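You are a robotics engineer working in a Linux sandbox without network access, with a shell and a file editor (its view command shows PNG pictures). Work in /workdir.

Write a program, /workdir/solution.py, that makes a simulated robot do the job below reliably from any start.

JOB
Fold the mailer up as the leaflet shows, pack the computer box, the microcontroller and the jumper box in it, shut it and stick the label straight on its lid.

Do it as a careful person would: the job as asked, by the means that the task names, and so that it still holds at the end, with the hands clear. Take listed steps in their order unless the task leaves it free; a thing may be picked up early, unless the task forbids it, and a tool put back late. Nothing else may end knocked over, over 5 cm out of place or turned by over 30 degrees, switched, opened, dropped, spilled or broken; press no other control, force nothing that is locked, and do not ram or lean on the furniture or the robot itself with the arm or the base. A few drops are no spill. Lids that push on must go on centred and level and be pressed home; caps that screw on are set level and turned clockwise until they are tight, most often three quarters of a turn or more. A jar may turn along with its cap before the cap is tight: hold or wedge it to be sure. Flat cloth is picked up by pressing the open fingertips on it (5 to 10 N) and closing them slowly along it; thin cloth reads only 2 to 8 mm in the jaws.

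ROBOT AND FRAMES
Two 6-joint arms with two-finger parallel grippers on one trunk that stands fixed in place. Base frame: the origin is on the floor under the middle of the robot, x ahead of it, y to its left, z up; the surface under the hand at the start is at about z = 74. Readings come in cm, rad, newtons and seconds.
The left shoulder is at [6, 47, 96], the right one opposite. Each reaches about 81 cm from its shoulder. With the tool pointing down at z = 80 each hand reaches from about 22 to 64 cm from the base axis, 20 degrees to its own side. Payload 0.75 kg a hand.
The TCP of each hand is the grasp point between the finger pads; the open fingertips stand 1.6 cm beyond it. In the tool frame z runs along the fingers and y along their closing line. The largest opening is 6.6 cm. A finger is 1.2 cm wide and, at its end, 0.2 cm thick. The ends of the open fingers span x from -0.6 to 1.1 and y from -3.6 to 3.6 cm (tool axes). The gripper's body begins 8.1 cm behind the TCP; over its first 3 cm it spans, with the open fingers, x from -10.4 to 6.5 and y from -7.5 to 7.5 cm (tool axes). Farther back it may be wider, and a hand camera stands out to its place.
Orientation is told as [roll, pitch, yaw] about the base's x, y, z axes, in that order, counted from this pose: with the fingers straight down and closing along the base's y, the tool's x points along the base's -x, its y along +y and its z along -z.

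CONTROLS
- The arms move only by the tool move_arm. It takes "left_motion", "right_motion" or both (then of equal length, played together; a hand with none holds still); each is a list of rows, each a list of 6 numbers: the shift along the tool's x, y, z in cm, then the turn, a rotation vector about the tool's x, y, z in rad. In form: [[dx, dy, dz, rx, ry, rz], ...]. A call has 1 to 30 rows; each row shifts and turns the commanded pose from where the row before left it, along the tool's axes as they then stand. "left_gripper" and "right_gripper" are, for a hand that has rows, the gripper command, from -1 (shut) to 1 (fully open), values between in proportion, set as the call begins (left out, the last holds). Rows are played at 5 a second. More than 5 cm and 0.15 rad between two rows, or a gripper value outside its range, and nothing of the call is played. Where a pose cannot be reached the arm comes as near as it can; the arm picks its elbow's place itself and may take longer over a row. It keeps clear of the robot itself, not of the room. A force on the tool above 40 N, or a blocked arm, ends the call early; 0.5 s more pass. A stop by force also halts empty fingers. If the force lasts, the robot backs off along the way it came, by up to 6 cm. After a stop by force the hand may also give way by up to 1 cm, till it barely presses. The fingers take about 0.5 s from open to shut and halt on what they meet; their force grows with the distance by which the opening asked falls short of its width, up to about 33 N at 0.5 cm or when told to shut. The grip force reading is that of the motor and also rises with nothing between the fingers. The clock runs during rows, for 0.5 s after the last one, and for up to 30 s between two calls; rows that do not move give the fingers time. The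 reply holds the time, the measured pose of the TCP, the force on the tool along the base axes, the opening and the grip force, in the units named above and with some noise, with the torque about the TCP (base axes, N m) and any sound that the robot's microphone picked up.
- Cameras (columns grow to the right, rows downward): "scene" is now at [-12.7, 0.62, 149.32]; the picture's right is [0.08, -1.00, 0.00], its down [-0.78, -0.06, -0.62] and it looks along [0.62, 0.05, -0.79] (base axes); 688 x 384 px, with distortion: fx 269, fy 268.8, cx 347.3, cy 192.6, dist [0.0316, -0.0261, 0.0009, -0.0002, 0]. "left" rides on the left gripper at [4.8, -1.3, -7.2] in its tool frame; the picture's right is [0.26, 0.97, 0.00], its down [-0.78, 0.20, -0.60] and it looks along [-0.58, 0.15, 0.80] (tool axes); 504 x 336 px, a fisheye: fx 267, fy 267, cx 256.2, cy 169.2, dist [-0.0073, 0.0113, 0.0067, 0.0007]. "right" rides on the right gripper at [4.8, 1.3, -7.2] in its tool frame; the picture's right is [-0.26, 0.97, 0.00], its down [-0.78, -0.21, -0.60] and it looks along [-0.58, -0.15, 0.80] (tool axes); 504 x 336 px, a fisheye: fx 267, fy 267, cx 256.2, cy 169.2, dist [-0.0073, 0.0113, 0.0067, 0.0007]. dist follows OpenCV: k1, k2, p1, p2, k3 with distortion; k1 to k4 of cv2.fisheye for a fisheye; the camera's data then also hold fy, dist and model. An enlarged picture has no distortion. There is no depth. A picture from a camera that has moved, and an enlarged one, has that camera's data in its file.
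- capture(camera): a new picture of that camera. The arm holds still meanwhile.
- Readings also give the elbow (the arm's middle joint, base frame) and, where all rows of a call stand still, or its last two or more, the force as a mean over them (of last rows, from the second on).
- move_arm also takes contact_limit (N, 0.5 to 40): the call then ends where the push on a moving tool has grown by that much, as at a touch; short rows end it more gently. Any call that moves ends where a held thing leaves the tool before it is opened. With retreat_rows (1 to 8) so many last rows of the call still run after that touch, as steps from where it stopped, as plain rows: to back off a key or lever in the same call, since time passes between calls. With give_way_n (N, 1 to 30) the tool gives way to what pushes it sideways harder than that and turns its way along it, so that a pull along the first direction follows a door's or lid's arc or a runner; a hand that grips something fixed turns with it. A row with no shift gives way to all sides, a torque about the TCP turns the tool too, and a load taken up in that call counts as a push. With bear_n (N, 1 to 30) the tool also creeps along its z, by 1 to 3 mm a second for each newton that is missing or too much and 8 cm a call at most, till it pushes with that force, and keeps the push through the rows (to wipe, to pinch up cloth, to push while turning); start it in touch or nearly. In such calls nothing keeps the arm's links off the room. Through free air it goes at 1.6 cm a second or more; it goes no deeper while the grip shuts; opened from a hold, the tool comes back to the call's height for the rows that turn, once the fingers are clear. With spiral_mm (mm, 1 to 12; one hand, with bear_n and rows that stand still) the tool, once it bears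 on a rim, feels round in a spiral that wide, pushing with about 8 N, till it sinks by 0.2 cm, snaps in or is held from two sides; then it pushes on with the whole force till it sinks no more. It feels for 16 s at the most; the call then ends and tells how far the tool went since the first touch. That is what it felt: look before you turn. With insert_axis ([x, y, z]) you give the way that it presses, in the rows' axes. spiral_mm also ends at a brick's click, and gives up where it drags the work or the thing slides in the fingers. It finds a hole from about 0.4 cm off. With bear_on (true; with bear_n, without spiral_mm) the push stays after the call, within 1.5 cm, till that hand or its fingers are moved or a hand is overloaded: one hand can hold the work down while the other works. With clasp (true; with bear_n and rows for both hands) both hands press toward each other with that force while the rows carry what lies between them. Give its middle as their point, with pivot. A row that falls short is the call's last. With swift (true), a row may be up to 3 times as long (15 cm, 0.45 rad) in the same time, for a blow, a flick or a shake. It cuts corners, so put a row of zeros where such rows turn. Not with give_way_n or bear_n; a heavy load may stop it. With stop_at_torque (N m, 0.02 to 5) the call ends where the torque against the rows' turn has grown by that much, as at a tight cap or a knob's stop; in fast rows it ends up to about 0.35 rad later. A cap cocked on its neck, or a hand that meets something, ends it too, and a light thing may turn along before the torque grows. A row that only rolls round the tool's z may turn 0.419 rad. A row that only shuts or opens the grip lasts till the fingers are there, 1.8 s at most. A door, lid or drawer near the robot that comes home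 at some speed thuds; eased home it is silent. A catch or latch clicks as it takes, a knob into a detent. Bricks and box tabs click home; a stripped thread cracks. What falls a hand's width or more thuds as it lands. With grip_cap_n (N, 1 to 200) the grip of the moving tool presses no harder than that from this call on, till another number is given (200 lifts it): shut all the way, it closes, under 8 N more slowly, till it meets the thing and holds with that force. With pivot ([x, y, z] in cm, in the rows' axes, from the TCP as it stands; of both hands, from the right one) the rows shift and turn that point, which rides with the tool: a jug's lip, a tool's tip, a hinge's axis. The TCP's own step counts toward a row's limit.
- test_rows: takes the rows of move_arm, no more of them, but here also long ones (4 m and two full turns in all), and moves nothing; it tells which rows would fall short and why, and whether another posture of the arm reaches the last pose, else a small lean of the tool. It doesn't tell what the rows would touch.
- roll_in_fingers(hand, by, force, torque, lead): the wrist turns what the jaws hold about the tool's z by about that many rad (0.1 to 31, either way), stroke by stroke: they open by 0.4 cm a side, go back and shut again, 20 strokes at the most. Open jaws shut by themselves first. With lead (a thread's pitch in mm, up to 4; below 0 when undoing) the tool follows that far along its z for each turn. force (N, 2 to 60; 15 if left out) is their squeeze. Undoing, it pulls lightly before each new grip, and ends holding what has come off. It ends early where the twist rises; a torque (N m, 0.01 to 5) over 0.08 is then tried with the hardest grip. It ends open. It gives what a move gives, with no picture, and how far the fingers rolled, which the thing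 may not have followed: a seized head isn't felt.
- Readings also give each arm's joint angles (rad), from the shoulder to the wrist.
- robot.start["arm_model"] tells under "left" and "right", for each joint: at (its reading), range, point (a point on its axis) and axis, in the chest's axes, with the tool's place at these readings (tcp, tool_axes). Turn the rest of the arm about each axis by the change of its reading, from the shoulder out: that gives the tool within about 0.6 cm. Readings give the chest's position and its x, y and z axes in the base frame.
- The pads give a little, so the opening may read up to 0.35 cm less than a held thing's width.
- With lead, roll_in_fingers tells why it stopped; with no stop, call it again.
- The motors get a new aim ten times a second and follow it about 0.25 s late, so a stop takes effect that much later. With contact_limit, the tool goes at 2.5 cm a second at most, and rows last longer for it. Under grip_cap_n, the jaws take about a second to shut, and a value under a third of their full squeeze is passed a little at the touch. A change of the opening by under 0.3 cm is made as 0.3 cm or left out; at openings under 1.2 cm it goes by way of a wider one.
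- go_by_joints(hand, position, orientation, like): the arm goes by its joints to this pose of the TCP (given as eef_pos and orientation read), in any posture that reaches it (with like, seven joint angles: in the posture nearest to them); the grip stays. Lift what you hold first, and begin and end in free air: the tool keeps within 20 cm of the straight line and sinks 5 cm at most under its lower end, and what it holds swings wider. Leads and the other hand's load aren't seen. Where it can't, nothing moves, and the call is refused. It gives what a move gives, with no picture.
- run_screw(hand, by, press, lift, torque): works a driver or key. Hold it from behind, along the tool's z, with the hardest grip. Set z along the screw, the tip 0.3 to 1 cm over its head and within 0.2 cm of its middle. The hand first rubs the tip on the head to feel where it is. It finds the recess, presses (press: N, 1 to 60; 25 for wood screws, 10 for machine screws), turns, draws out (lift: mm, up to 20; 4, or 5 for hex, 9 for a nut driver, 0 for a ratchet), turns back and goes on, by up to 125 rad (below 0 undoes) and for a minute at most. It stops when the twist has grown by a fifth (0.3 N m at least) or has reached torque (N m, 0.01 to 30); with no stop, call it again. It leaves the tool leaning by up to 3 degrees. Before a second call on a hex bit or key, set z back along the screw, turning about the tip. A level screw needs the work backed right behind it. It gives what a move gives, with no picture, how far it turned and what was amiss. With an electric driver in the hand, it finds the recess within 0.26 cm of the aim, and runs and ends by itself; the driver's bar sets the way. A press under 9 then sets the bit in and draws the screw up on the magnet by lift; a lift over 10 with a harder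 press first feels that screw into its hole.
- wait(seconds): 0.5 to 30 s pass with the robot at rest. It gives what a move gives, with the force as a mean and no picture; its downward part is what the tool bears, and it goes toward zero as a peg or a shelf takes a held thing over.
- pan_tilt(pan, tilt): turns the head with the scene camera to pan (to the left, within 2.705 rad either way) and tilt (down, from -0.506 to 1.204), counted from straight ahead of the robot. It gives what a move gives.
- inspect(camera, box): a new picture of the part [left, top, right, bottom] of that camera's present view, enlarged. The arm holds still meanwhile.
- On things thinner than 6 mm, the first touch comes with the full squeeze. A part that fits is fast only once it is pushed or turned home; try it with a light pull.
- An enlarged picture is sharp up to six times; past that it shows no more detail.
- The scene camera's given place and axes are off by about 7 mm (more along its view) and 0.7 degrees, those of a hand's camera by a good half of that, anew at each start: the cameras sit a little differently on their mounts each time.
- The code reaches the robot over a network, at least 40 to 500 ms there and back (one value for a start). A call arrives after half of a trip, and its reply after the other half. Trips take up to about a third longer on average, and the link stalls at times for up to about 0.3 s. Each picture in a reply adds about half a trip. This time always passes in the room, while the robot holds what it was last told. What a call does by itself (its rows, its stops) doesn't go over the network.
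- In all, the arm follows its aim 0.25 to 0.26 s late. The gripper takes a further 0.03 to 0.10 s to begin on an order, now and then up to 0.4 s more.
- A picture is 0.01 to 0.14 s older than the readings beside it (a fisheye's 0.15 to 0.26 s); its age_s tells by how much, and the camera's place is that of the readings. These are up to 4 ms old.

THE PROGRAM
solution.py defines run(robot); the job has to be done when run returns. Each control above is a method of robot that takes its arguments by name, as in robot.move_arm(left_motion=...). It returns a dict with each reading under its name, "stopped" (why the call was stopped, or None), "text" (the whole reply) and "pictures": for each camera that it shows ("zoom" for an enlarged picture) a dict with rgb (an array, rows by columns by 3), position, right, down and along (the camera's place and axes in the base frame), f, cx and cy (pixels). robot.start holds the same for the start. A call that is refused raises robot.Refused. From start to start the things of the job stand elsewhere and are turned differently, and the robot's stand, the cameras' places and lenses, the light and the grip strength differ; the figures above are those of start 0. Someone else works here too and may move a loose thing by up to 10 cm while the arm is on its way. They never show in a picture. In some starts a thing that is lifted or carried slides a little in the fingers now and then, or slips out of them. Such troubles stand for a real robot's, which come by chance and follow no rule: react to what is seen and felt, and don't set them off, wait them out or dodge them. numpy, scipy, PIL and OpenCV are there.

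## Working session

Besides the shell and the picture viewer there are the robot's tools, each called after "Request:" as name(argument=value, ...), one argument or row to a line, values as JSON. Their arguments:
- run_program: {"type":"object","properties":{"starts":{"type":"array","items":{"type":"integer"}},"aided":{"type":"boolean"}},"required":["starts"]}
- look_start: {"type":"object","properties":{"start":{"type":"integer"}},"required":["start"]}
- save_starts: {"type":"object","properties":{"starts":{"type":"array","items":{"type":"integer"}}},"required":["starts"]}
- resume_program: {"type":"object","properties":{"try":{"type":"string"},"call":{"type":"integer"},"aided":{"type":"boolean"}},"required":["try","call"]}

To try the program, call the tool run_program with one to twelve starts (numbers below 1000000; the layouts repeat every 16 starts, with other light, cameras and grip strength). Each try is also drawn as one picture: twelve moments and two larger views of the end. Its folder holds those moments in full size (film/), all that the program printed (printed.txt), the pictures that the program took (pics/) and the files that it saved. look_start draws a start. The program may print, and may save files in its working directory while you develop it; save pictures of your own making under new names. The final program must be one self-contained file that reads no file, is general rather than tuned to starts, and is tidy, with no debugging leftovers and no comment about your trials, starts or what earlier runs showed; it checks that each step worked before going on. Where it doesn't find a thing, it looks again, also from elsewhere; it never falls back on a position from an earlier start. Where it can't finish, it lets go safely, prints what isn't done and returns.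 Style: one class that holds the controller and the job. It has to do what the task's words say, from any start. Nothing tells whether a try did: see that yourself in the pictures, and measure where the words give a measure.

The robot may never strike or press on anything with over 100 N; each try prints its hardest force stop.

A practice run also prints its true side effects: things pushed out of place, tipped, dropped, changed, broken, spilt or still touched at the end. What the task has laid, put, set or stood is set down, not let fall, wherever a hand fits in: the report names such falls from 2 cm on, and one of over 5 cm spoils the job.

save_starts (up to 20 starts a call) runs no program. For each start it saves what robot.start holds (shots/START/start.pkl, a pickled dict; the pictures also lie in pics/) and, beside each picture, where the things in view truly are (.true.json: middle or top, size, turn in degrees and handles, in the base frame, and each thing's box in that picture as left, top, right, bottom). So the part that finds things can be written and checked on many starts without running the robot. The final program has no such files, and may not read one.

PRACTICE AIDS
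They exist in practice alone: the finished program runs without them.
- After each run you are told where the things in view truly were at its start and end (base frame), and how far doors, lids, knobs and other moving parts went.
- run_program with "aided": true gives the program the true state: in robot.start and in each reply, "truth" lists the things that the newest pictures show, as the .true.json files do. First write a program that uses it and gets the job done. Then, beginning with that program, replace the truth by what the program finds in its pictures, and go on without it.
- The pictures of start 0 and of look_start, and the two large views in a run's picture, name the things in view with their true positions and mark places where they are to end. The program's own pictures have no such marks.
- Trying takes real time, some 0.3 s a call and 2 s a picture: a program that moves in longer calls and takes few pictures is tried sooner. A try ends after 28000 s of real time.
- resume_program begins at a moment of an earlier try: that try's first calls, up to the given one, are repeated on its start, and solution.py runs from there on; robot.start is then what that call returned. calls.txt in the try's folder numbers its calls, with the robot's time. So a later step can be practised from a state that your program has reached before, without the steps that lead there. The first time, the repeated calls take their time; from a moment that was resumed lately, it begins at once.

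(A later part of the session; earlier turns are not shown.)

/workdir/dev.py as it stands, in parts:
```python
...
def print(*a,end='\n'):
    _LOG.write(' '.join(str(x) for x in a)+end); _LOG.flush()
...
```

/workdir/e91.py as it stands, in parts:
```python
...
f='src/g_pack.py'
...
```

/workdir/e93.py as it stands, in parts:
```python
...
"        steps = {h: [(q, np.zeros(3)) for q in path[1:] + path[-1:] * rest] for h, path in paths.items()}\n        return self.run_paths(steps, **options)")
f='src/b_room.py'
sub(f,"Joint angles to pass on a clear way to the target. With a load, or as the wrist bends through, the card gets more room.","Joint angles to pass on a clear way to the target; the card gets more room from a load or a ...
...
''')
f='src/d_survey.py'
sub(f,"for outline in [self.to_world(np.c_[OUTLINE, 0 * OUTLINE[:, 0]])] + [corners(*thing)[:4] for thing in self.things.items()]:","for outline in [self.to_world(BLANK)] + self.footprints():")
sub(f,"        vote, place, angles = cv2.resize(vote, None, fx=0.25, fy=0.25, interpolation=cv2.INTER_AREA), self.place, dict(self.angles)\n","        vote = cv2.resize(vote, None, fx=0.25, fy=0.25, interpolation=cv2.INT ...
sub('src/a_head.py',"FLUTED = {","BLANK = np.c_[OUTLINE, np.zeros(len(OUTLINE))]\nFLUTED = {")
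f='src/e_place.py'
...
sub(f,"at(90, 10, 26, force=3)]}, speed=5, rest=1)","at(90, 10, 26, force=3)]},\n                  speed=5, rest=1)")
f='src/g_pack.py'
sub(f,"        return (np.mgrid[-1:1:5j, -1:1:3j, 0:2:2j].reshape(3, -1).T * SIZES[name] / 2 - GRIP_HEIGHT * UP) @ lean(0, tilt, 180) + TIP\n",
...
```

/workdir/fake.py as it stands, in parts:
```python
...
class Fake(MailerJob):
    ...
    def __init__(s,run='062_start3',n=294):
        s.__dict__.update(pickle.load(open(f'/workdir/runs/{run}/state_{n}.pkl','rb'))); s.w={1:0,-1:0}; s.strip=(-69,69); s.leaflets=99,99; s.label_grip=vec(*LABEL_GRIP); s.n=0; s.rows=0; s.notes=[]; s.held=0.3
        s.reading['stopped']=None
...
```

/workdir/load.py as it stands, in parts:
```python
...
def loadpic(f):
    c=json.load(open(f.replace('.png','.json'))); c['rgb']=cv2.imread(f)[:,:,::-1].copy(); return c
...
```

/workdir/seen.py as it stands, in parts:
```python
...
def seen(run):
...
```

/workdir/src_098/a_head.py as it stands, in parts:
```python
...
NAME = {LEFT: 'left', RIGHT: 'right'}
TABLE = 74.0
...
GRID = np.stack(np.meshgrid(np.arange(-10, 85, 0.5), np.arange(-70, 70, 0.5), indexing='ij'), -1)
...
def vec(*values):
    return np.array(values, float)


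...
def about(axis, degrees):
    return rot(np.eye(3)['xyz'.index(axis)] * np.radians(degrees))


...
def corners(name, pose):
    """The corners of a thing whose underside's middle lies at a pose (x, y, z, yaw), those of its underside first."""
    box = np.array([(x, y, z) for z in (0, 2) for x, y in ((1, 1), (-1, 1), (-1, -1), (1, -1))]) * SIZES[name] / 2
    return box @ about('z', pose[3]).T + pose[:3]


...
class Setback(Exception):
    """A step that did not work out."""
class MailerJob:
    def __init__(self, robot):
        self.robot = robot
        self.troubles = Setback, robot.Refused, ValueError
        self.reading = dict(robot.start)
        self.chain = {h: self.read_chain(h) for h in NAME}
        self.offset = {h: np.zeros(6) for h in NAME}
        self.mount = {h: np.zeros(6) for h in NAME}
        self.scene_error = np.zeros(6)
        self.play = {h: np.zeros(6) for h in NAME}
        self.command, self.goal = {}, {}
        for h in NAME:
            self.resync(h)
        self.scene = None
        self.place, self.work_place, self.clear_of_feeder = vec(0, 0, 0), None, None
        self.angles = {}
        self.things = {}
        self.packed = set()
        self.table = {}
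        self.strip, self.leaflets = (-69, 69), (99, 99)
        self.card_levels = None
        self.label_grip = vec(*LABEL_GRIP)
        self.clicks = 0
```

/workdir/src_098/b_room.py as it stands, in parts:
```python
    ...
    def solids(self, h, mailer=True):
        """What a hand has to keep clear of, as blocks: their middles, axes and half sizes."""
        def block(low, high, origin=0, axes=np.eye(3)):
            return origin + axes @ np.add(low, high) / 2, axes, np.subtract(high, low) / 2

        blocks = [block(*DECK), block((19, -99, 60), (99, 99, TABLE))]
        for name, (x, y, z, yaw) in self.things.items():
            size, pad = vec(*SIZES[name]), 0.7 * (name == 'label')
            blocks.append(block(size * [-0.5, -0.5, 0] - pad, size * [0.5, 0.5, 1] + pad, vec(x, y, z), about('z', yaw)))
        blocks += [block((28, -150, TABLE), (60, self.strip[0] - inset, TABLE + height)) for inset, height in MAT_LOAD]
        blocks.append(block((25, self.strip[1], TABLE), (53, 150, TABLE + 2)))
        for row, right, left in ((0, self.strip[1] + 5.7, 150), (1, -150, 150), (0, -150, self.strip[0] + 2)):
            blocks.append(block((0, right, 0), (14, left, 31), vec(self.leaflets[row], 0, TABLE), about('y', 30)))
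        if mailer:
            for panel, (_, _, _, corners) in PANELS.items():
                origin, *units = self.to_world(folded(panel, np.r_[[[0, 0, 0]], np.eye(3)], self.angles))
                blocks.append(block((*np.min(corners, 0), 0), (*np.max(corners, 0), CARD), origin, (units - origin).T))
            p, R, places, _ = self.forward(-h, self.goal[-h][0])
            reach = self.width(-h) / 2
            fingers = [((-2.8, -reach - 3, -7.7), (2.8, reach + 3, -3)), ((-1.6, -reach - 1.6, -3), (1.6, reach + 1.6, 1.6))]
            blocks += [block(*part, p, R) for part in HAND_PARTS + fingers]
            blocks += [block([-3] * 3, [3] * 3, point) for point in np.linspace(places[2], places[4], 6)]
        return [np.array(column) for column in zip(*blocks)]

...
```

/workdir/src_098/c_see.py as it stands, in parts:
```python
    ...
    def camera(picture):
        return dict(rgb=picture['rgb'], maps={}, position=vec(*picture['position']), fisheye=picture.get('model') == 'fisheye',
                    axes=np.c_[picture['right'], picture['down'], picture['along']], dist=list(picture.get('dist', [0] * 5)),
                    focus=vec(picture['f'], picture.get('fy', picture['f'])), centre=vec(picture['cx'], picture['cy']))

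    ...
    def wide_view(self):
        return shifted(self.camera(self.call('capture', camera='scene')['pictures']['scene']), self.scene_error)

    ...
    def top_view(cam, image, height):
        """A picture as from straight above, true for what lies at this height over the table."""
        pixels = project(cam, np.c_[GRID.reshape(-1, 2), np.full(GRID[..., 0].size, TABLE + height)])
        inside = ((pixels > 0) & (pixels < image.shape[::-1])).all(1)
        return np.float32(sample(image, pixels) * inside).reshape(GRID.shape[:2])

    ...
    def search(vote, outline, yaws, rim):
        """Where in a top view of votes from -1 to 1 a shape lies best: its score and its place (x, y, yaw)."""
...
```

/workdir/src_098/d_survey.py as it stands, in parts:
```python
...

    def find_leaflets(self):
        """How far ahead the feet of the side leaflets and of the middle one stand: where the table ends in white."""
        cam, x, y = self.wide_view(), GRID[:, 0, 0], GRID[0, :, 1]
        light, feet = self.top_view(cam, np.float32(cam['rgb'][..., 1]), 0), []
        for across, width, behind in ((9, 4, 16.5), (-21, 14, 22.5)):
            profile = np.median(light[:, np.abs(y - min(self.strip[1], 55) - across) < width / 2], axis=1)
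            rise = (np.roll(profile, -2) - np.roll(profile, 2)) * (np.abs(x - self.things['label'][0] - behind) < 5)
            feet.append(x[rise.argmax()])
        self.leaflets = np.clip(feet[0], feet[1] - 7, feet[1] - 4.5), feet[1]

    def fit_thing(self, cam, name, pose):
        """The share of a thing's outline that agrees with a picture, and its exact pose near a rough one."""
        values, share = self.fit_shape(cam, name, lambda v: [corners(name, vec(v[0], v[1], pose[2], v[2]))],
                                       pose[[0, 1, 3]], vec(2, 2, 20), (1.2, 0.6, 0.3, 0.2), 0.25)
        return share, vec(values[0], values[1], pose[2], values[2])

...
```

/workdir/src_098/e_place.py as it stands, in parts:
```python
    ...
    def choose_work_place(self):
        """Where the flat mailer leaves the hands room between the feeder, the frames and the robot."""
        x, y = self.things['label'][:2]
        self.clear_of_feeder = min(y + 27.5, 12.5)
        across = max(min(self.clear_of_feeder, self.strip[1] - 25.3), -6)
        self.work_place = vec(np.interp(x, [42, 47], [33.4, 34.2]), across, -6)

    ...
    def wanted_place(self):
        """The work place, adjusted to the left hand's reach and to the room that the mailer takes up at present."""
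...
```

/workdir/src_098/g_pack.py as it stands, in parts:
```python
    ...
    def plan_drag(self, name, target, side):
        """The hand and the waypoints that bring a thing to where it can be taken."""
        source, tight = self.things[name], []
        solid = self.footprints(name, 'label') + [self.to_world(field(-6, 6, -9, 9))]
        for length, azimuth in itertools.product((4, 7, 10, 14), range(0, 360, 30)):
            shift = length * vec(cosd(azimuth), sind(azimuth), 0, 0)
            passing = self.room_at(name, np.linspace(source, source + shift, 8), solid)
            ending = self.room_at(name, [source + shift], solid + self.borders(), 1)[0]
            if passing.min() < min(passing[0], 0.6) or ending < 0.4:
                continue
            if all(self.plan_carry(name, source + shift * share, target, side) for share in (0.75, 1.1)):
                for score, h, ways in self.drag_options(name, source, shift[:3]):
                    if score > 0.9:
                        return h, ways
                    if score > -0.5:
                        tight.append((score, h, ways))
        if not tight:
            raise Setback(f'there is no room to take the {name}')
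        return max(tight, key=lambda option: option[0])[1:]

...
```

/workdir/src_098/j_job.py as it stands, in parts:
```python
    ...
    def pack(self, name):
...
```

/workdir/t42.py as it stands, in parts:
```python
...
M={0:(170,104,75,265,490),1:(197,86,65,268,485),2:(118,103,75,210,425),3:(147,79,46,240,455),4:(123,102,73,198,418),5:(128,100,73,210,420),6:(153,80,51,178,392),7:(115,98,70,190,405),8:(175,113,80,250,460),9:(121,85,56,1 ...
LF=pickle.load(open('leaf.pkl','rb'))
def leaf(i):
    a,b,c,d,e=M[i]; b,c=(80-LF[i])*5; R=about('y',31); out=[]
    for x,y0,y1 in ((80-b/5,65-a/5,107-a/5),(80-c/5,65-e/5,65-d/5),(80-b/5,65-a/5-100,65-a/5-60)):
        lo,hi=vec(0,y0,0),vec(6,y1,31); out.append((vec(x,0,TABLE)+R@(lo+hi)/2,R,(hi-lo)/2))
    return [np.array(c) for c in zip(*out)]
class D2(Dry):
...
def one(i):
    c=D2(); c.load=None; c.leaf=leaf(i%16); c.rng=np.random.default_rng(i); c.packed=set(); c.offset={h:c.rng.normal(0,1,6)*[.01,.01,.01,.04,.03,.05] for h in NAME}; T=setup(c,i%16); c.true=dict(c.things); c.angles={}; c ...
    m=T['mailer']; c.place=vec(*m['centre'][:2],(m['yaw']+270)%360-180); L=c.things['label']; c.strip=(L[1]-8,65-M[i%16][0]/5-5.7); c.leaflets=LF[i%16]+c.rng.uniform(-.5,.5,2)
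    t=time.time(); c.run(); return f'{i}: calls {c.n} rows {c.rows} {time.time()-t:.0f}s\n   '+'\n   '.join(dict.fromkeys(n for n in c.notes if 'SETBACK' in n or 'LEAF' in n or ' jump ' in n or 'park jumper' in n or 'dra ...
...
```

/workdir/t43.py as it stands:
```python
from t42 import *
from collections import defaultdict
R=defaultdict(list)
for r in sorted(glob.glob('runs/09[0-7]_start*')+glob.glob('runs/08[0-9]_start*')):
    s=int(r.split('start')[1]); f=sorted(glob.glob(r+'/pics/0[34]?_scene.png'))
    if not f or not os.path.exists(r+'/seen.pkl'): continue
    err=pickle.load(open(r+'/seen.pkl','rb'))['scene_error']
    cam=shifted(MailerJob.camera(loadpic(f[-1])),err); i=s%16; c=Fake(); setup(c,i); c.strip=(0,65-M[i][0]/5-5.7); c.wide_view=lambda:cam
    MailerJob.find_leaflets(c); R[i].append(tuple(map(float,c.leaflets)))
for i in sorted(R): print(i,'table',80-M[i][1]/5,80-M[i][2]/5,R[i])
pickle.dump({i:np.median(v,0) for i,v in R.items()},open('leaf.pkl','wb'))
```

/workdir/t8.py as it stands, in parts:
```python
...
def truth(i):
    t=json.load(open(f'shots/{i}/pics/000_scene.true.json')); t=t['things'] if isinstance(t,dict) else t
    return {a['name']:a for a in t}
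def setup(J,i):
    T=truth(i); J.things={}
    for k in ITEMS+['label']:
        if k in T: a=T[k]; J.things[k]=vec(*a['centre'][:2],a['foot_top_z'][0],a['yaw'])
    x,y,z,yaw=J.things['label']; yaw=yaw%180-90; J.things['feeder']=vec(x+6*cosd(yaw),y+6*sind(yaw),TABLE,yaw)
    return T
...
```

View /workdir/tmp/b.png

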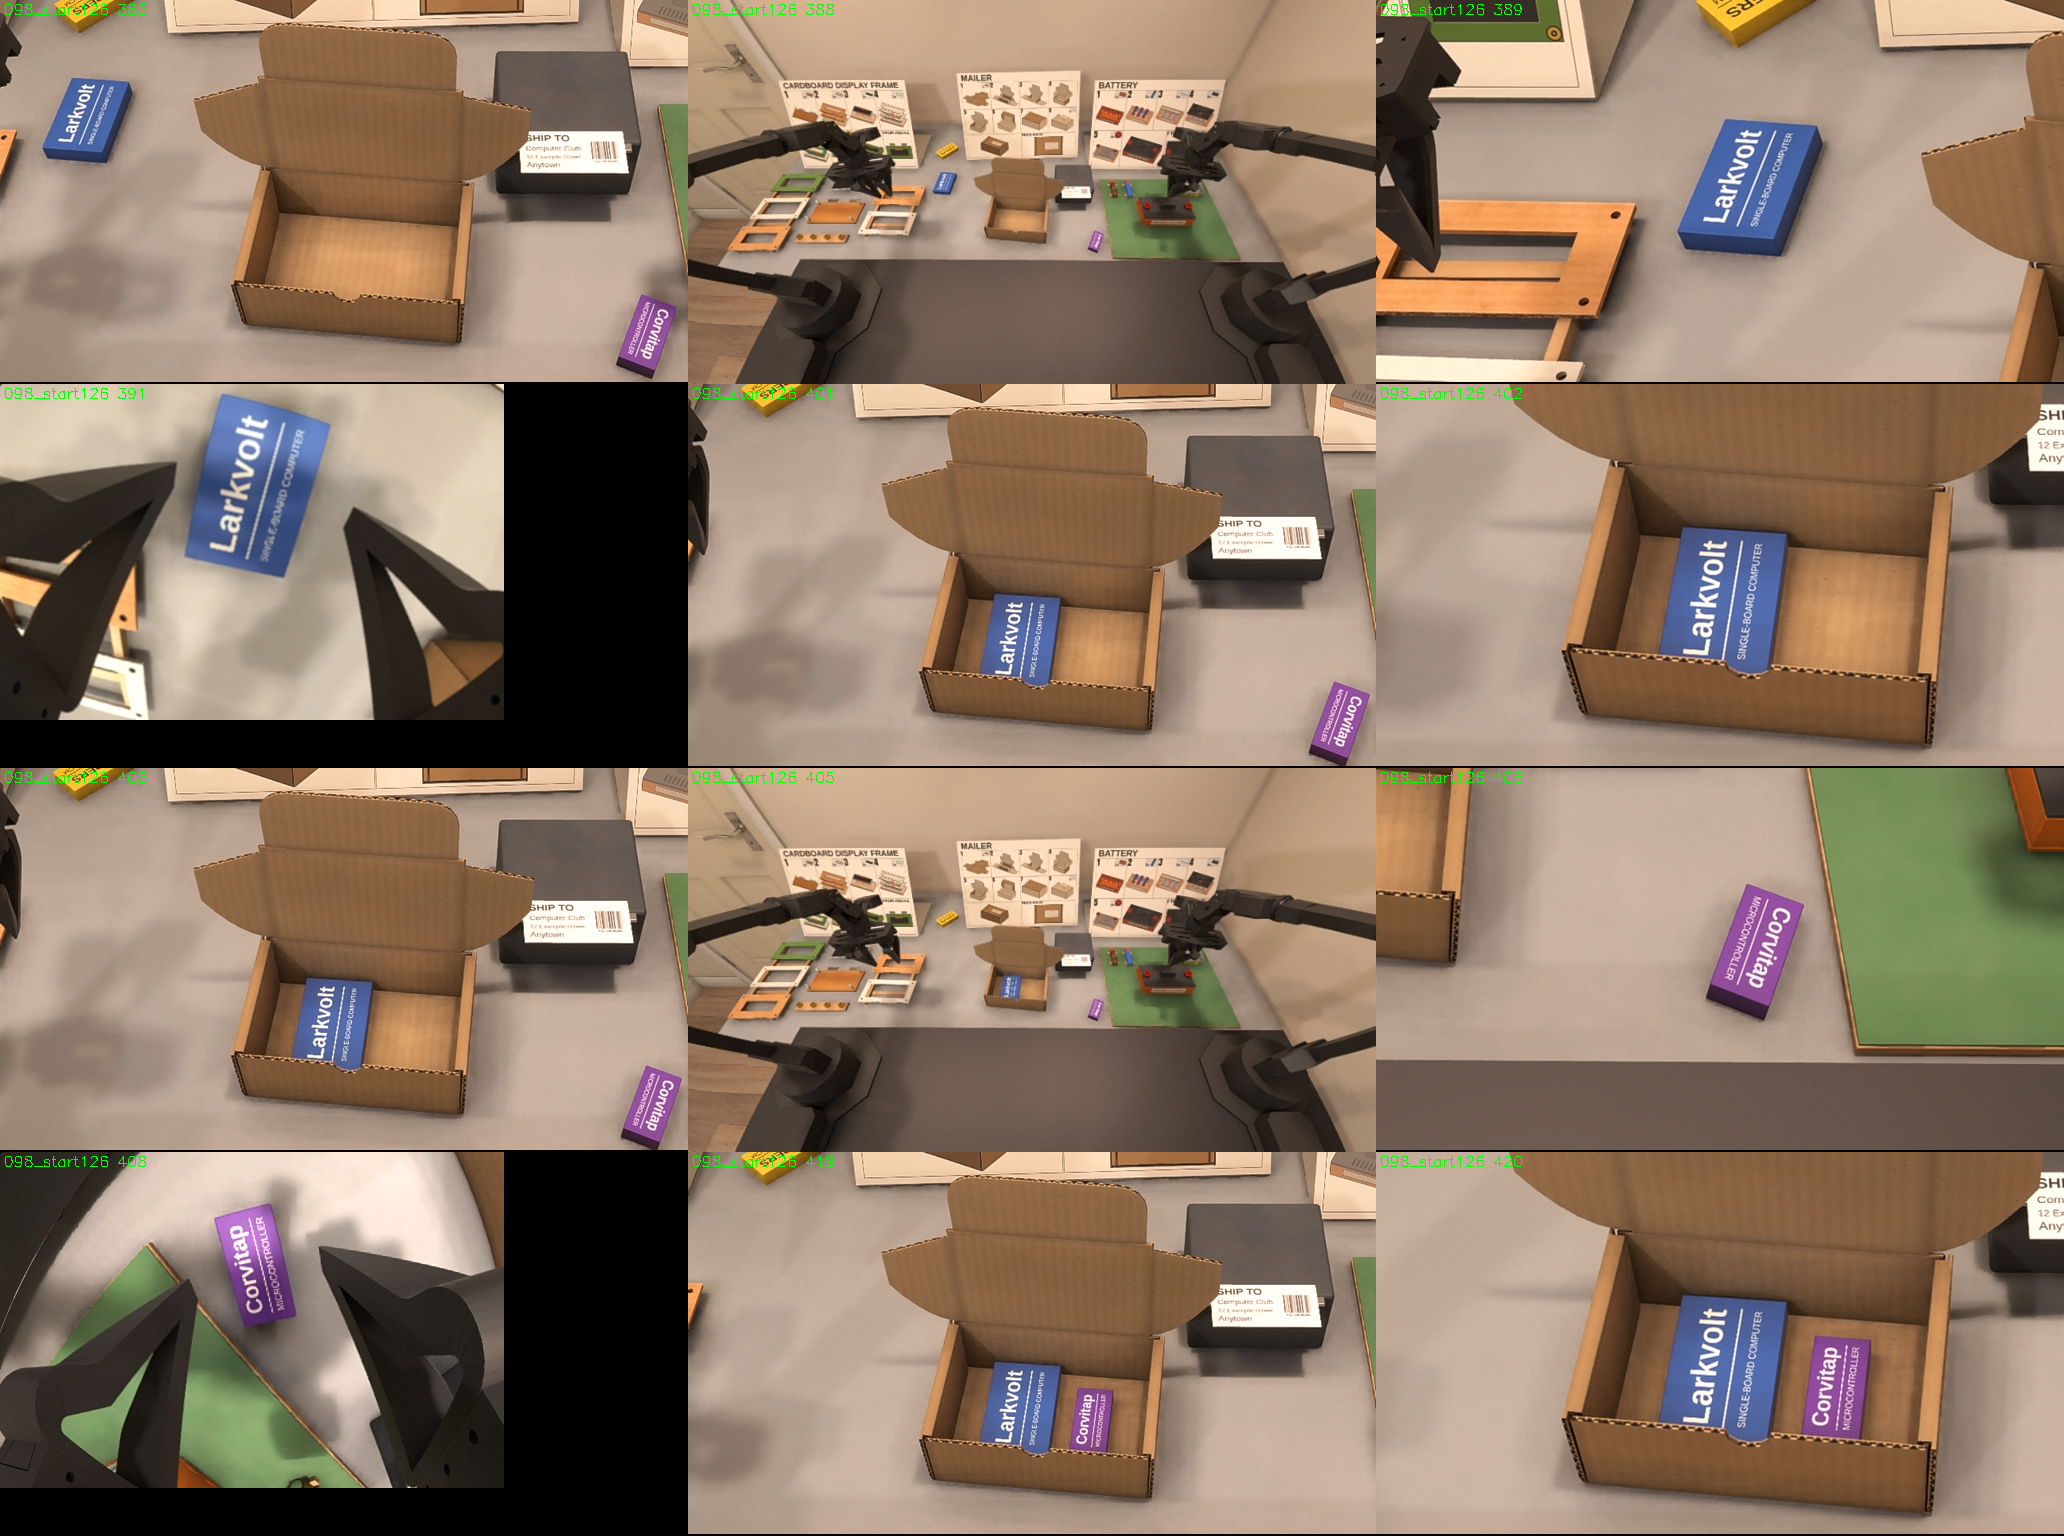

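```bash
cd /workdir && python3 - <<'E'
p='src/d_survey.py'; s=open(p).read()
a=s.index("    def find_leaflets"); b=s.index("    def fit_thing")
s=s[:a]+'''    def find_leaflets(self):
        """Where the table ends in white: the feet of the side leaflets and of the middle one, and that one's left end."""
        def step(image, places, expected, slack):
            profile = np.median(image, axis=1)
            return places[((np.roll(profile, -2) - np.roll(profile, 2)) * (np.abs(places - expected) < slack)).argmax()]

        cam, x, y, left = self.wide_view(), GRID[:, 0, 0], GRID[0, :, 1], min(self.strip[1], 55)
        green, blue = (self.top_view(cam, np.float32(cam['rgb'][..., channel]), 0) for channel in (1, 2))
        side = step(green[:, np.abs(y - left - 9) < 2], x, self.things['label'][0] + 16.5, 5)
        middle = step(green[:, np.abs(y - left + 21) < 7], x, self.things['label'][0] + 22.5, 5)
        end = step(-blue[np.abs(x - middle - 2.5) < 1.5].T, y, left - 7, 11)
        self.leaflets = vec(np.clip(side, middle - 7, middle - 4.5), middle, end)

'''+s[b:]
open(p,'w').write(s)
p='src/a_head.py'; s=open(p).read()
s=s.replace("(-69, 69), (99, 99)","(-69, 69), vec(99, 99, 0)"); open(p,'w').write(s)
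p='src/b_room.py'; s=open(p).read()
a=s.index("        for row, right, left in"); b=s.index("        if mailer:\n")
s=s[:a]+'''        side, middle, end = self.leaflets
        for foot, right, left in ((side, self.strip[1] + 5.7, 150), (middle, -150, end), (side, -150, self.strip[0] + 2)):
            blocks.append(block((0, right, 0), (14, left, 31), vec(foot, 0, TABLE), about('y', 30)))
'''+s[b:]
open(p,'w').write(s)
E
sed -i 's/s.leaflets=99,99;/s.leaflets=vec(99,99,0);/' fake.py
sed -i 's/c.leaflets=LF\[i%16\]+c.rng.uniform(-.5,.5,2)/c.leaflets=LF[i%16]+c.rng.uniform(-.5,.5,3)/; s/b,c=(80-LF\[i\])\*5;/b,c=(80-LF[i][:2])*5; d=(65-LF[i][-1])*5 if len(LF[i])>2 else d;/' t42.py
sed -i "s/print(i,'table',80-M\[i\]\[1\]\/5,80-M\[i\]\[2\]\/5,R\[i\])/print(i,'end by eye',65-M[i][3]\/5,R[i])/" t43.py; python3 t43.py
cat > t44.py <<'E'
# can the jumper box be packed when someone has moved it?
from t42 import *
def trial(a):
    i,pos,mode=a
    c=D2(); c.load=None; c.leaf=leaf(i); c.step=''; c.rng=np.random.default_rng(i); c.packed={'computer box','microcontroller'}; setup(c,i); c.inside=set(); c.lim=1
    L=c.things['label']; c.strip=(L[1]-8,65-M[i][0]/5-5.7); c.leaflets=LF[i].copy(); c.choose_work_place()
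    c.angles={**{('wall',e):90 for e in(1,-1)},**{('ear',e,h):90 for e in(1,-1) for h in NAME},**{(p,h):90 for p in('outer','top','inner') for h in NAME}}
    c.place=c.wanted_place(); del c.things['computer box'],c.things['microcontroller']
    c.things['jumper box']=pos; c.true=dict(c.things)
    if mode=='wide': c.leaflets[2]=150
    t=time.time(); res='fail'
    for k in range(4):
        try: c.pack('jumper box'); res=f'ok{k}'; break
        except Setback as e:
            if c.leaflets[0]==LF[i][0]: break
    g=[min(map(float,re.search(r'\[(.*)\]$',n).group(1).split())) for n in c.notes if n.startswith('LEAF')]
    return f'{i} {pos[[0,1,3]].round(1)} {mode} {res} drags {sum("reach: drag" in n for n in c.notes)} gap {min(g+[1]):.1f} {time.time()-t:.0f}s'
def cases(n):
    rng=np.random.default_rng(1); out=[(14,vec(66.7,35.7,74,136))]
    while len(out)<n:
        i=int(rng.integers(16)); T=truth(i)['jumper box']; a=rng.uniform(-1.4,1.4); r=rng.uniform(5,10)
        pos=vec(T['centre'][0]+r*np.cos(a),T['centre'][1]+r*np.sin(a),74,T['yaw']); P=corners('jumper box',pos)[:4]; side,mid,end=LF[i]; left=65-M[i][0]/5
        P=np.concatenate([np.linspace(P[k],P[(k+1)%4],6) for k in range(4)])
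        if ((P[:,0]>mid-.5)&(P[:,1]<end+.5)).any() or ((P[:,0]>side-.5)&(P[:,1]>left-.5)).any(): continue
        out.append((i,pos))
    return out
from t8 import truth
if __name__=='__main__':
    with Pool(2) as p:
        for r in p.imap(trial,[(*c,m) for c in cases(int(sys.argv[1])) for m in sys.argv[2:]]): print(r,flush=True)
E
timeout 150 python3 t44.py 24 new
```

```text
0 end by eye 12.0 [(59.0, 64.5, 11.5), (59.0, 64.5, 12.0), (58.5, 63.5, 12.5), (59.0, 64.0, 12.0)]
1 end by eye 11.399999999999999 [(63.5, 68.5, 10.0), (64.0, 68.5, 11.0), (63.5, 68.0, 10.0)]
2 end by eye 23.0 [(58.5, 63.5, 23.0), (58.5, 63.0, 23.0), (58.0, 63.5, 23.0)]
3 end by eye 17.0 [(64.5, 70.5, 15.5), (65.0, 70.5, 15.5), (64.5, 70.5, 15.5)]
4 end by eye 25.4 [(59.0, 65.5, 25.0), (58.0, 65.0, 25.0), (59.0, 65.0, 25.0), (59.0, 65.0, 25.0)]
5 end by eye 23.0 [(58.5, 65.0, 23.0), (59.5, 65.5, 23.0)]
6 end by eye 29.4 [(64.5, 71.5, 16.5), (65.0, 71.5, 16.0), (64.5, 71.0, 17.0), (64.5, 71.0, 17.0), (65.0, 71.0, 16.5)]
7 end by eye 27.0 [(59.0, 64.5, 27.0), (58.5, 64.0, 27.0), (58.0, 64.5, 27.0), (58.5, 64.5, 27.0)]
8 end by eye 15.0 [(58.5, 63.5, 15.5), (58.5, 63.5, 15.5), (58.5, 63.0, 15.5), (58.5, 63.5, 15.5), (58.5, 63.5, 15.5), (58.5, 63.5, 15.5)]
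9 end by eye 26.4 [(64.5, 70.5, 24.5), (64.5, 71.0, 25.0)]
10 end by eye 27.4 [(59.0, 66.0, 39.0), (59.0, 66.0, 25.5), (59.0, 66.0, 25.5), (59.0, 66.0, 25.5)]
11 end by eye 36.4 [(59.5, 65.0, 22.0), (59.5, 65.5, 22.5), (59.5, 66.0, 21.5), (59.5, 65.5, 22.0)]
12 end by eye 14.0 [(60.0, 66.0, 13.0), (59.5, 65.5, 13.0)]
13 end by eye 26.6 [(64.5, 69.5, 25.0), (64.0, 69.5, 25.0), (64.5, 69.0, 25.0), (64.5, 69.5, 25.0), (64.5, 69.5, 25.0)]
14 end by eye 28.0 [(59.0, 63.5, 28.0), (59.0, 63.5, 39.0), (59.0, 63.5, 27.5), (59.0, 63.5, 28.0), (56.5, 63.5, 39.0), (59.0, 63.5, 27.5)]
15 end by eye 26.4 [(63.0, 68.5, 12.0), (63.5, 68.5, 12.5), (63.5, 68.5, 12.5)]
14 [ 66.7  35.7 136. ] new ok0 drags 0 gap 1.0 6s
7 [  56.6   30.9 -138. ] new ok0 drags 0 gap 1.0 2s
6 [ 63.9  25.5 -96. ] new ok0 drags 0 gap 1.0 7s
13 [ 67.2  32.3 -67. ] new ok0 drags 0 gap 1.0 6s
7 [  59.2   20.8 -138. ] new ok0 drags 0 gap 1.0 3s
12 [  59.6   17.9 -175. ] new ok0 drags 0 gap 1.0 2s
1 [67.  14.4  8. ] new ok0 drags 1 gap 0.7 3s
11 [  62.3   20.3 -104. ] new ok0 drags 0 gap 0.5 7s
6 [ 62.7  17.7 -96. ] new ok0 drags 0 gap 1.0 7s
12 [  59.5    1.  -175. ] new ok0 drags 2 gap 1.0 7s
14 [ 64.5  35.6 134. ] new ok0 drags 0 gap 1.0 6s
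7 [  59.3   32.1 -138. ] new ok0 drags 0 gap 1.0 2s
9 [74.3 31.3 -8. ] new ok0 drags 1 gap 1.0 3s
1 [64.8 18.   8. ] new ok0 drags 0 gap 0.8 2s
7 [  60.    33.3 -138. ] new ok0 drags 0 gap 1.0 2s
1 [64.3 20.1  8. ] new ok0 drags 0 gap 1.0 2s
4 [  64.6   33.5 -155. ] new ok0 drags 0 gap 1.0 2s
15 [  64.8   17.5 -145. ] new ok0 drags 1 gap 1.0 4s
4 [  63.5   35.6 -155. ] new ok0 drags 0 gap 0.7 2s
14 [ 68.7  35.7 134. ] new ok0 drags 0 gap 1.0 6s
2 [ 63.2  29.9 -22. ] new ok0 drags 0 gap 1.0 7s
14 [ 67.7  40.7 134. ] new ok0 drags 1 gap 1.0 4s
0 [  64.7   24.3 -118. ] new ok0 drags 1 gap 1.0 3s
5 [ 59.9  27.  139. ] new ok0 drags 0 gap 1.0 8s
```

```bash
cd /workdir && python3 - <<'E'
p='src/d_survey.py'; s=open(p).read()
a=s.index("    def find_leaflets"); b=s.index("    def fit_thing")
s=s[:a]+'''    def find_leaflets(self):
        """Where the table ends in white: the feet of the side leaflets and of the middle one, and that one's left end."""
        def rise(profile, places, expected, slack):
            return places[((np.roll(profile, -2) - np.roll(profile, 2)) * (np.abs(places - expected) < slack)).argmax()]

        cam, x, y, left = self.wide_view(), GRID[:, 0, 0], GRID[0, :, 1], min(self.strip[1], 55)
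        light, front = self.top_view(cam, np.float32(cam['rgb'][..., 1]), 0), self.things['label'][0]
        side = rise(np.median(light[:, np.abs(y - left - 9) < 2], axis=1), x, front + 16.5, 5)
        middle = rise(np.median(light[:, np.abs(y - left + 21) < 7], axis=1), x, front + 22.5, 5)
        end = rise(-light[np.abs(x - middle - 2) < 2.5].max(0), y, left - 7, 11)
        self.leaflets = vec(np.clip(side, middle - 7, middle - 4.5), middle, end)

'''+s[b:]
open(p,'w').write(s)
E
python3 t43.py; cat > t45.py <<'E'
from t42 import *
out=[]
for r in sorted(glob.glob('runs/09[0-8]_start*')):
    s=int(r.split('start')[1]); f=sorted(glob.glob(r+'/pics/0[34]?_scene.png'))
    if not f or os.path.exists(r+'/seen.pkl'): continue
    cam=MailerJob.camera(loadpic(f[-1])); i=s%16; c=Fake(); setup(c,i); c.strip=(0,65-M[i][0]/5-5.7); c.wide_view=lambda:cam
    MailerJob.find_leaflets(c); out.append((s,round(float(c.leaflets[2]-LF[i][2]),1)))
print(out)
E
python3 t45.py
```

```text
0 end by eye 12.0 [(59.0, 64.5, 12.5), (59.0, 64.5, 12.0), (58.5, 63.5, 12.0), (59.0, 64.0, 12.0)]
1 end by eye 11.399999999999999 [(63.5, 68.5, 10.5), (64.0, 68.5, 11.0), (63.5, 68.0, 10.5)]
2 end by eye 23.0 [(58.5, 63.5, 23.5), (58.5, 63.0, 23.0), (58.0, 63.5, 23.0)]
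3 end by eye 17.0 [(64.5, 70.5, 15.5), (65.0, 70.5, 15.5), (64.5, 70.5, 16.0)]
4 end by eye 25.4 [(59.0, 65.5, 25.5), (58.0, 65.0, 26.5), (59.0, 65.0, 25.0), (59.0, 65.0, 26.0)]
5 end by eye 23.0 [(58.5, 65.0, 24.5), (59.5, 65.5, 23.0)]
6 end by eye 29.4 [(64.5, 71.5, 31.5), (65.0, 71.5, 31.5), (64.5, 71.0, 31.5), (64.5, 71.0, 31.5), (65.0, 71.0, 31.5)]
7 end by eye 27.0 [(59.0, 64.5, 27.0), (58.5, 64.0, 27.0), (58.0, 64.5, 27.0), (58.5, 64.5, 28.0)]
8 end by eye 15.0 [(58.5, 63.5, 16.0), (58.5, 63.5, 28.0), (58.5, 63.0, 28.0), (58.5, 63.5, 28.0), (58.5, 63.5, 16.5), (58.5, 63.5, 28.0)]
9 end by eye 26.4 [(64.5, 70.5, 25.0), (64.5, 71.0, 25.0)]
10 end by eye 27.4 [(59.0, 66.0, 25.5), (59.0, 66.0, 26.0), (59.0, 66.0, 25.5), (59.0, 66.0, 25.5)]
11 end by eye 36.4 [(59.5, 65.0, 37.5), (59.5, 65.5, 37.5), (59.5, 66.0, 37.5), (59.5, 65.5, 38.0)]
12 end by eye 14.0 [(60.0, 66.0, 14.5), (59.5, 65.5, 13.0)]
13 end by eye 26.6 [(64.5, 69.5, 26.0), (64.0, 69.5, 26.0), (64.5, 69.0, 25.5), (64.5, 69.5, 26.5), (64.5, 69.5, 26.5)]
14 end by eye 28.0 [(59.0, 63.5, 29.5), (59.0, 63.5, 39.5), (59.0, 63.5, 28.0), (59.0, 63.5, 29.0), (56.5, 63.5, 39.5), (59.0, 63.5, 28.0)]
15 end by eye 26.4 [(63.0, 68.5, 27.0), (63.5, 68.5, 26.5), (63.5, 68.5, 27.5)]
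[(100, 0.8), (101, -0.8), (102, -0.5), (103, 0.0), (104, -14.0), (105, 1.5), (106, 2.0), (107, 1.0), (96, -1.5), (97, 3.5), (98, 0.5), (99, 1.0), (108, 0.2), (109, 2.0), (110, -0.2), (111, 0.0), (112, 0.0), (113, 2.0), (114, 0.5), (115, 2.5), (116, -0.2), (117, 0.2), (118, -1.0), (119, 0.0), (120, -11.5), (121, 0.5), (122, 1.0), (123, -1.0), (124, 1.2), (125, -2.0), (126, -2.2), (127, 0.5), (128, -0.5), (130, 12.0), (133, -1.8), (135, 0.0)]
```

```bash
cd /workdir && python3 - <<'E'
p='src/d_survey.py'; s=open(p).read()
s=s.replace("""        light, front = self.top_view(cam, np.float32(cam['rgb'][..., 1]), 0), self.things['label'][0]
        side = rise(np.median(light[:, np.abs(y - left - 9) < 2], axis=1), x, front + 16.5, 5)
        middle = rise(np.median(light[:, np.abs(y - left + 21) < 7], axis=1), x, front + 22.5, 5)
        end = rise(-light[np.abs(x - middle - 2) < 2.5].max(0), y, left - 7, 11)
""","""        green, blue = (self.top_view(cam, np.float32(cam['rgb'][..., channel]), 0) for channel in (1, 2))
        side = rise(np.median(green[:, np.abs(y - left - 9) < 2], axis=1), x, self.things['label'][0] + 16.5, 5)
        middle = rise(np.median(green[:, np.abs(y - left + 21) < 7], axis=1), x, self.things['label'][0] + 22.5, 5)
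        end = rise(-blue[np.abs(x - middle - 2) < 2.5].max(0), y, left - 7, 11)
""")
open(p,'w').write(s)
E
python3 t43.py; python3 t45.py
```

```text
0 end by eye 12.0 [(59.0, 64.5, 11.5), (59.0, 64.5, 12.0), (58.5, 63.5, 12.0), (59.0, 64.0, 12.0)]
1 end by eye 11.399999999999999 [(63.5, 68.5, 10.0), (64.0, 68.5, 11.0), (63.5, 68.0, 11.0)]
2 end by eye 23.0 [(58.5, 63.5, 23.0), (58.5, 63.0, 39.0), (58.0, 63.5, 24.0)]
3 end by eye 17.0 [(64.5, 70.5, 15.5), (65.0, 70.5, 16.5), (64.5, 70.5, 16.0)]
4 end by eye 25.4 [(59.0, 65.5, 38.5), (58.0, 65.0, 26.5), (59.0, 65.0, 25.0), (59.0, 65.0, 26.0)]
5 end by eye 23.0 [(58.5, 65.0, 24.5), (59.5, 65.5, 23.0)]
6 end by eye 29.4 [(64.5, 71.5, 31.5), (65.0, 71.5, 31.0), (64.5, 71.0, 31.5), (64.5, 71.0, 31.5), (65.0, 71.0, 31.5)]
7 end by eye 27.0 [(59.0, 64.5, 38.5), (58.5, 64.0, 27.0), (58.0, 64.5, 38.5), (58.5, 64.5, 28.0)]
8 end by eye 15.0 [(58.5, 63.5, 16.5), (58.5, 63.5, 16.5), (58.5, 63.0, 17.0), (58.5, 63.5, 17.0), (58.5, 63.5, 16.5), (58.5, 63.5, 16.5)]
9 end by eye 26.4 [(64.5, 70.5, 25.0), (64.5, 71.0, 25.0)]
10 end by eye 27.4 [(59.0, 66.0, 39.0), (59.0, 66.0, 26.0), (59.0, 66.0, 39.0), (59.0, 66.0, 25.5)]
11 end by eye 36.4 [(59.5, 65.0, 37.5), (59.5, 65.5, 37.5), (59.5, 66.0, 38.0), (59.5, 65.5, 38.0)]
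12 end by eye 14.0 [(60.0, 66.0, 14.5), (59.5, 65.5, 14.0)]
13 end by eye 26.6 [(64.5, 69.5, 38.5), (64.0, 69.5, 26.0), (64.5, 69.0, 25.0), (64.5, 69.5, 26.5), (64.5, 69.5, 26.5)]
14 end by eye 28.0 [(59.0, 63.5, 29.5), (59.0, 63.5, 39.5), (59.0, 63.5, 28.5), (59.0, 63.5, 28.0), (56.5, 63.5, 39.5), (59.0, 63.5, 29.0)]
15 end by eye 26.4 [(63.0, 68.5, 33.5), (63.5, 68.5, 26.5), (63.5, 68.5, 27.5)]
[(100, 0.8), (101, -0.8), (102, -0.5), (103, -6.2), (104, -2.0), (105, 1.5), (106, -5.0), (107, 0.8), (96, -1.5), (97, 3.0), (98, -0.5), (99, 1.0), (108, 0.8), (109, 1.5), (110, 0.2), (111, -0.5), (112, 0.0), (113, 1.5), (114, -0.5), (115, 2.0), (116, 0.2), (117, -0.8), (118, -1.0), (119, -6.2), (120, 0.0), (121, 0.5), (122, -6.0), (123, -1.2), (124, 1.8), (125, -1.5), (126, -2.2), (127, 1.0), (128, -1.0), (130, 11.0), (133, -0.8), (135, -6.2)]
```

```bash
cd /workdir && python3 - <<'E'
p='src/d_survey.py'; s=open(p).read()
s=s.replace("""        end = rise(-blue[np.abs(x - middle - 2) < 2.5].max(0), y, left - 7, 11)
""","""        margin = blue[np.abs(x - middle - 2) < 2.5].max(0)
        end = rise(-np.maximum(margin, 0.78 * np.median(margin[np.abs(y - left + 21) < 7])), y, left - 7, 11)
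""")
open(p,'w').write(s)
E
python3 t43.py; python3 t45.py
```

```text
0 end by eye 12.0 [(59.0, 64.5, 12.5), (59.0, 64.5, 12.0), (58.5, 63.5, 11.5), (59.0, 64.0, 12.0)]
1 end by eye 11.399999999999999 [(63.5, 68.5, 10.0), (64.0, 68.5, 10.0), (63.5, 68.0, 10.0)]
2 end by eye 23.0 [(58.5, 63.5, 24.0), (58.5, 63.0, 23.0), (58.0, 63.5, 24.0)]
3 end by eye 17.0 [(64.5, 70.5, 15.5), (65.0, 70.5, 16.5), (64.5, 70.5, 15.5)]
4 end by eye 25.4 [(59.0, 65.5, 25.5), (58.0, 65.0, 26.5), (59.0, 65.0, 26.0), (59.0, 65.0, 26.0)]
5 end by eye 23.0 [(58.5, 65.0, 24.5), (59.5, 65.5, 24.0)]
6 end by eye 29.4 [(64.5, 71.5, 31.5), (65.0, 71.5, 31.0), (64.5, 71.0, 31.5), (64.5, 71.0, 31.5), (65.0, 71.0, 31.0)]
7 end by eye 27.0 [(59.0, 64.5, 28.0), (58.5, 64.0, 28.0), (58.0, 64.5, 28.0), (58.5, 64.5, 28.0)]
8 end by eye 15.0 [(58.5, 63.5, 11.0), (58.5, 63.5, 11.5), (58.5, 63.0, 17.0), (58.5, 63.5, 10.5), (58.5, 63.5, 16.5), (58.5, 63.5, 16.5)]
9 end by eye 26.4 [(64.5, 70.5, 26.0), (64.5, 71.0, 26.0)]
10 end by eye 27.4 [(59.0, 66.0, 25.5), (59.0, 66.0, 26.0), (59.0, 66.0, 25.5), (59.0, 66.0, 26.5)]
11 end by eye 36.4 [(59.5, 65.0, 36.0), (59.5, 65.5, 37.5), (59.5, 66.0, 37.5), (59.5, 65.5, 36.5)]
12 end by eye 14.0 [(60.0, 66.0, 14.5), (59.5, 65.5, 14.0)]
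13 end by eye 26.6 [(64.5, 69.5, 26.0), (64.0, 69.5, 26.0), (64.5, 69.0, 25.0), (64.5, 69.5, 26.5), (64.5, 69.5, 26.5)]
14 end by eye 28.0 [(59.0, 63.5, 29.5), (59.0, 63.5, 28.5), (59.0, 63.5, 29.0), (59.0, 63.5, 29.0), (56.5, 63.5, 28.5), (59.0, 63.5, 29.0)]
15 end by eye 26.4 [(63.0, 68.5, 27.5), (63.5, 68.5, 27.5), (63.5, 68.5, 27.5)]
[(100, 1.0), (101, -0.2), (102, -0.5), (103, -1.0), (104, 0.5), (105, 1.5), (106, 2.8), (107, 1.5), (96, -0.5), (97, 4.0), (98, 0.5), (99, 1.5), (108, 0.8), (109, 2.0), (110, 0.5), (111, 0.5), (112, 1.0), (113, 2.5), (114, 0.5), (115, 2.5), (116, 0.5), (117, -0.2), (118, -1.0), (119, 0.0), (120, 2.5), (121, -0.5), (122, 0.8), (123, -0.5), (124, 1.8), (125, -1.0), (126, -1.0), (127, 1.0), (128, 0.5), (130, 10.5), (133, -1.2), (135, 0.0)]
```

```bash
cd /workdir && sed -i 's/margin = blue\[np.abs(x - middle - 2) < 2.5\].max(0)/margin = blue[np.abs(x - middle - 1) < 3].max(0)/' src/d_survey.py && python3 t43.py | cut -c1-170; python3 t45.py; python3 - <<'E'
from t42 import *
import glob
for r,i in (('runs/098_start130',2),('runs/089_start72',8)):
    f=sorted(glob.glob(r+'/pics/0[34]?_scene.png')); cam=MailerJob.camera(loadpic(f[-1])); b=MailerJob.top_view(cam,np.float32(cam['rgb'][...,2]),0); x=GRID[:,0,0]; y=GRID[0,:,1]
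    print(b[np.abs(x-LF[i][1]-1)<3].max(0)[(y>0)&(y<42)].round().astype(int))
E
```

```text
0 end by eye 12.0 [(59.0, 64.5, 12.5), (59.0, 64.5, 12.0), (58.5, 63.5, 11.5), (59.0, 64.0, 11.5)]
1 end by eye 11.399999999999999 [(63.5, 68.5, 10.0), (64.0, 68.5, 10.0), (63.5, 68.0, 10.0)]
2 end by eye 23.0 [(58.5, 63.5, 24.0), (58.5, 63.0, 23.0), (58.0, 63.5, 24.0)]
3 end by eye 17.0 [(64.5, 70.5, 15.5), (65.0, 70.5, 16.5), (64.5, 70.5, 16.5)]
4 end by eye 25.4 [(59.0, 65.5, 25.0), (58.0, 65.0, 26.5), (59.0, 65.0, 26.5), (59.0, 65.0, 26.0)]
5 end by eye 23.0 [(58.5, 65.0, 24.5), (59.5, 65.5, 24.0)]
6 end by eye 29.4 [(64.5, 71.5, 31.5), (65.0, 71.5, 31.0), (64.5, 71.0, 31.5), (64.5, 71.0, 31.5), (65.0, 71.0, 31.0)]
7 end by eye 27.0 [(59.0, 64.5, 27.5), (58.5, 64.0, 28.0), (58.0, 64.5, 28.0), (58.5, 64.5, 28.0)]
8 end by eye 15.0 [(58.5, 63.5, 11.0), (58.5, 63.5, 11.0), (58.5, 63.0, 17.0), (58.5, 63.5, 17.0), (58.5, 63.5, 16.5), (58.5, 63.5, 16.5)]
9 end by eye 26.4 [(64.5, 70.5, 24.5), (64.5, 71.0, 26.0)]
10 end by eye 27.4 [(59.0, 66.0, 25.5), (59.0, 66.0, 26.5), (59.0, 66.0, 26.0), (59.0, 66.0, 26.5)]
11 end by eye 36.4 [(59.5, 65.0, 36.0), (59.5, 65.5, 37.5), (59.5, 66.0, 37.5), (59.5, 65.5, 37.5)]
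12 end by eye 14.0 [(60.0, 66.0, 14.5), (59.5, 65.5, 14.0)]
13 end by eye 26.6 [(64.5, 69.5, 26.0), (64.0, 69.5, 26.0), (64.5, 69.0, 25.0), (64.5, 69.5, 26.5), (64.5, 69.5, 26.5)]
14 end by eye 28.0 [(59.0, 63.5, 29.0), (59.0, 63.5, 28.5), (59.0, 63.5, 29.0), (59.0, 63.5, 29.0), (56.5, 63.5, 28.5), (59.0, 63.5, 29.0)]
15 end by eye 26.4 [(63.0, 68.5, 27.5), (63.5, 68.5, 27.5), (63.5, 68.5, 27.5)]
[(100, 0.2), (101, -0.2), (102, -0.5), (103, -1.0), (104, -2.0), (105, 2.2), (106, 2.2), (107, 0.5), (96, -0.2), (97, 4.0), (98, 0.5), (99, 0.5), (108, 0.8), (109, 2.0), (110, 0.5), (111, 0.5), (112, -0.2), (113, 1.0), (114, -1.0), (115, 1.5), (116, 0.2), (117, -0.2), (118, -1.0), (119, 0.0), (120, 0.0), (121, 0.2), (122, 0.2), (123, -1.0), (124, 1.8), (125, -1.0), (126, -1.0), (127, 1.0), (128, 0.8), (130, 11.0), (133, -1.2), (135, -0.5)]
[163 175 175 174 175 175 176 175 177 175 175 167 158 151 138 127 120 116 115 119 120 123 124 126 126 127 127 127 128 127 126 128 127 129 129 130 130 130 128 127 128 131 132 127 102 101 101  99 100
  98  97  96  97  97  97  97  98  94  95  93  96  98 102 110 115 117 119 118 119 119 120 118 110  97  76  68  60  68  74  74 102 185 197]
[173 164 169 170 180 179 190 187 183 182 182 183 184 184 184 183 183 181 180 177 174 170 168 167 165 165 162 164 167 127 123 118 118 122 122 115 106  91  88  89  88  84  79  82  84  83  85  86  88
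  85  83  91 100 107 109 107 101  85  77 172 193 190 187 186 188 191 189 190 190 192 195 196 197 199 200 200 200 201 201 202 201 201 199]
```

```bash
cd /workdir && python3 - <<'E'
p='src/b_room.py'; s=open(p).read()
s=s.replace("(middle, -150, end), (side","(middle, -150, end + 1), (side"); open(p,'w').write(s)
p='src/g_pack.py'; s=open(p).read()
s=s.replace('''"""The hand and the waypoints that bring a thing to where it can be taken."""''','''"""The hand and the waypoints that bring a thing to where it can be taken.

        If there are none, the next try may come closer to the leaflets."""''')
s=s.replace("""        if not tight:
            raise Setback(f'there is no room""","""        if not tight:
            self.leaflets += (1.5, 1.5, -1.5)
            raise Setback(f'there is no room""")
open(p,'w').write(s)
E
sed -i "s/def plan_drag_unused//; s/c.leaflets\[2\]=150/c.leaflets[2]=c.strip[1]/" t44.py
timeout 130 python3 t44.py 14 new wide; timeout 150 python3 t42.py 0 8 12 11 10 14 2>&1 | grep -v '^The job' | cut -c1-170; awk 'length>130' src/*.py | head
```

```text
14 [ 66.7  35.7 136. ] new ok0 drags 0 gap 1.0 5s
14 [ 66.7  35.7 136. ] wide ok1 drags 1 gap 0.5 10s
7 [  56.6   30.9 -138. ] new ok0 drags 0 gap 1.0 2s
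7 [  56.6   30.9 -138. ] wide ok0 drags 0 gap 1.0 2s
6 [ 63.9  25.5 -96. ] new ok0 drags 0 gap 1.0 6s
6 [ 63.9  25.5 -96. ] wide ok0 drags 0 gap 1.0 6s
13 [ 67.2  32.3 -67. ] new ok0 drags 0 gap 1.0 5s
13 [ 67.2  32.3 -67. ] wide ok0 drags 1 gap 1.0 6s
7 [  59.2   20.8 -138. ] new ok0 drags 0 gap 1.0 3s
7 [  59.2   20.8 -138. ] wide ok0 drags 0 gap 1.0 3s
12 [  59.6   17.9 -175. ] new ok0 drags 0 gap 1.0 2s
12 [  59.6   17.9 -175. ] wide ok0 drags 0 gap 1.0 2s
1 [67.  14.4  8. ] new ok0 drags 1 gap 0.7 3s
1 [67.  14.4  8. ] wide ok0 drags 1 gap 1.0 3s
6 [ 62.7  17.7 -96. ] new ok0 drags 0 gap 1.0 6s
6 [ 62.7  17.7 -96. ] wide ok0 drags 0 gap 1.0 6s
12 [  59.5    1.  -175. ] new ok0 drags 2 gap 1.0 8s
12 [  59.5    1.  -175. ] wide ok0 drags 2 gap 1.0 8s
14 [ 64.5  35.6 134. ] new ok0 drags 0 gap 1.0 8s
14 [ 64.5  35.6 134. ] wide ok0 drags 1 gap 1.0 8s
7 [  59.3   32.1 -138. ] new ok0 drags 0 gap 1.0 2s
7 [  59.3   32.1 -138. ] wide ok0 drags 0 gap 1.0 3s
9 [74.3 31.3 -8. ] new ok0 drags 1 gap 1.0 4s
9 [74.3 31.3 -8. ] wide ok1 drags 1 gap 1.0 6s
1 [64.8 18.   8. ] new ok0 drags 0 gap 0.8 3s
1 [64.8 18.   8. ] wide ok0 drags 0 gap 0.8 5s
7 [  60.    33.3 -138. ] new ok0 drags 0 gap 1.0 3s
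7 [  60.    33.3 -138. ] wide ok0 drags 0 gap 1.0 3s
```

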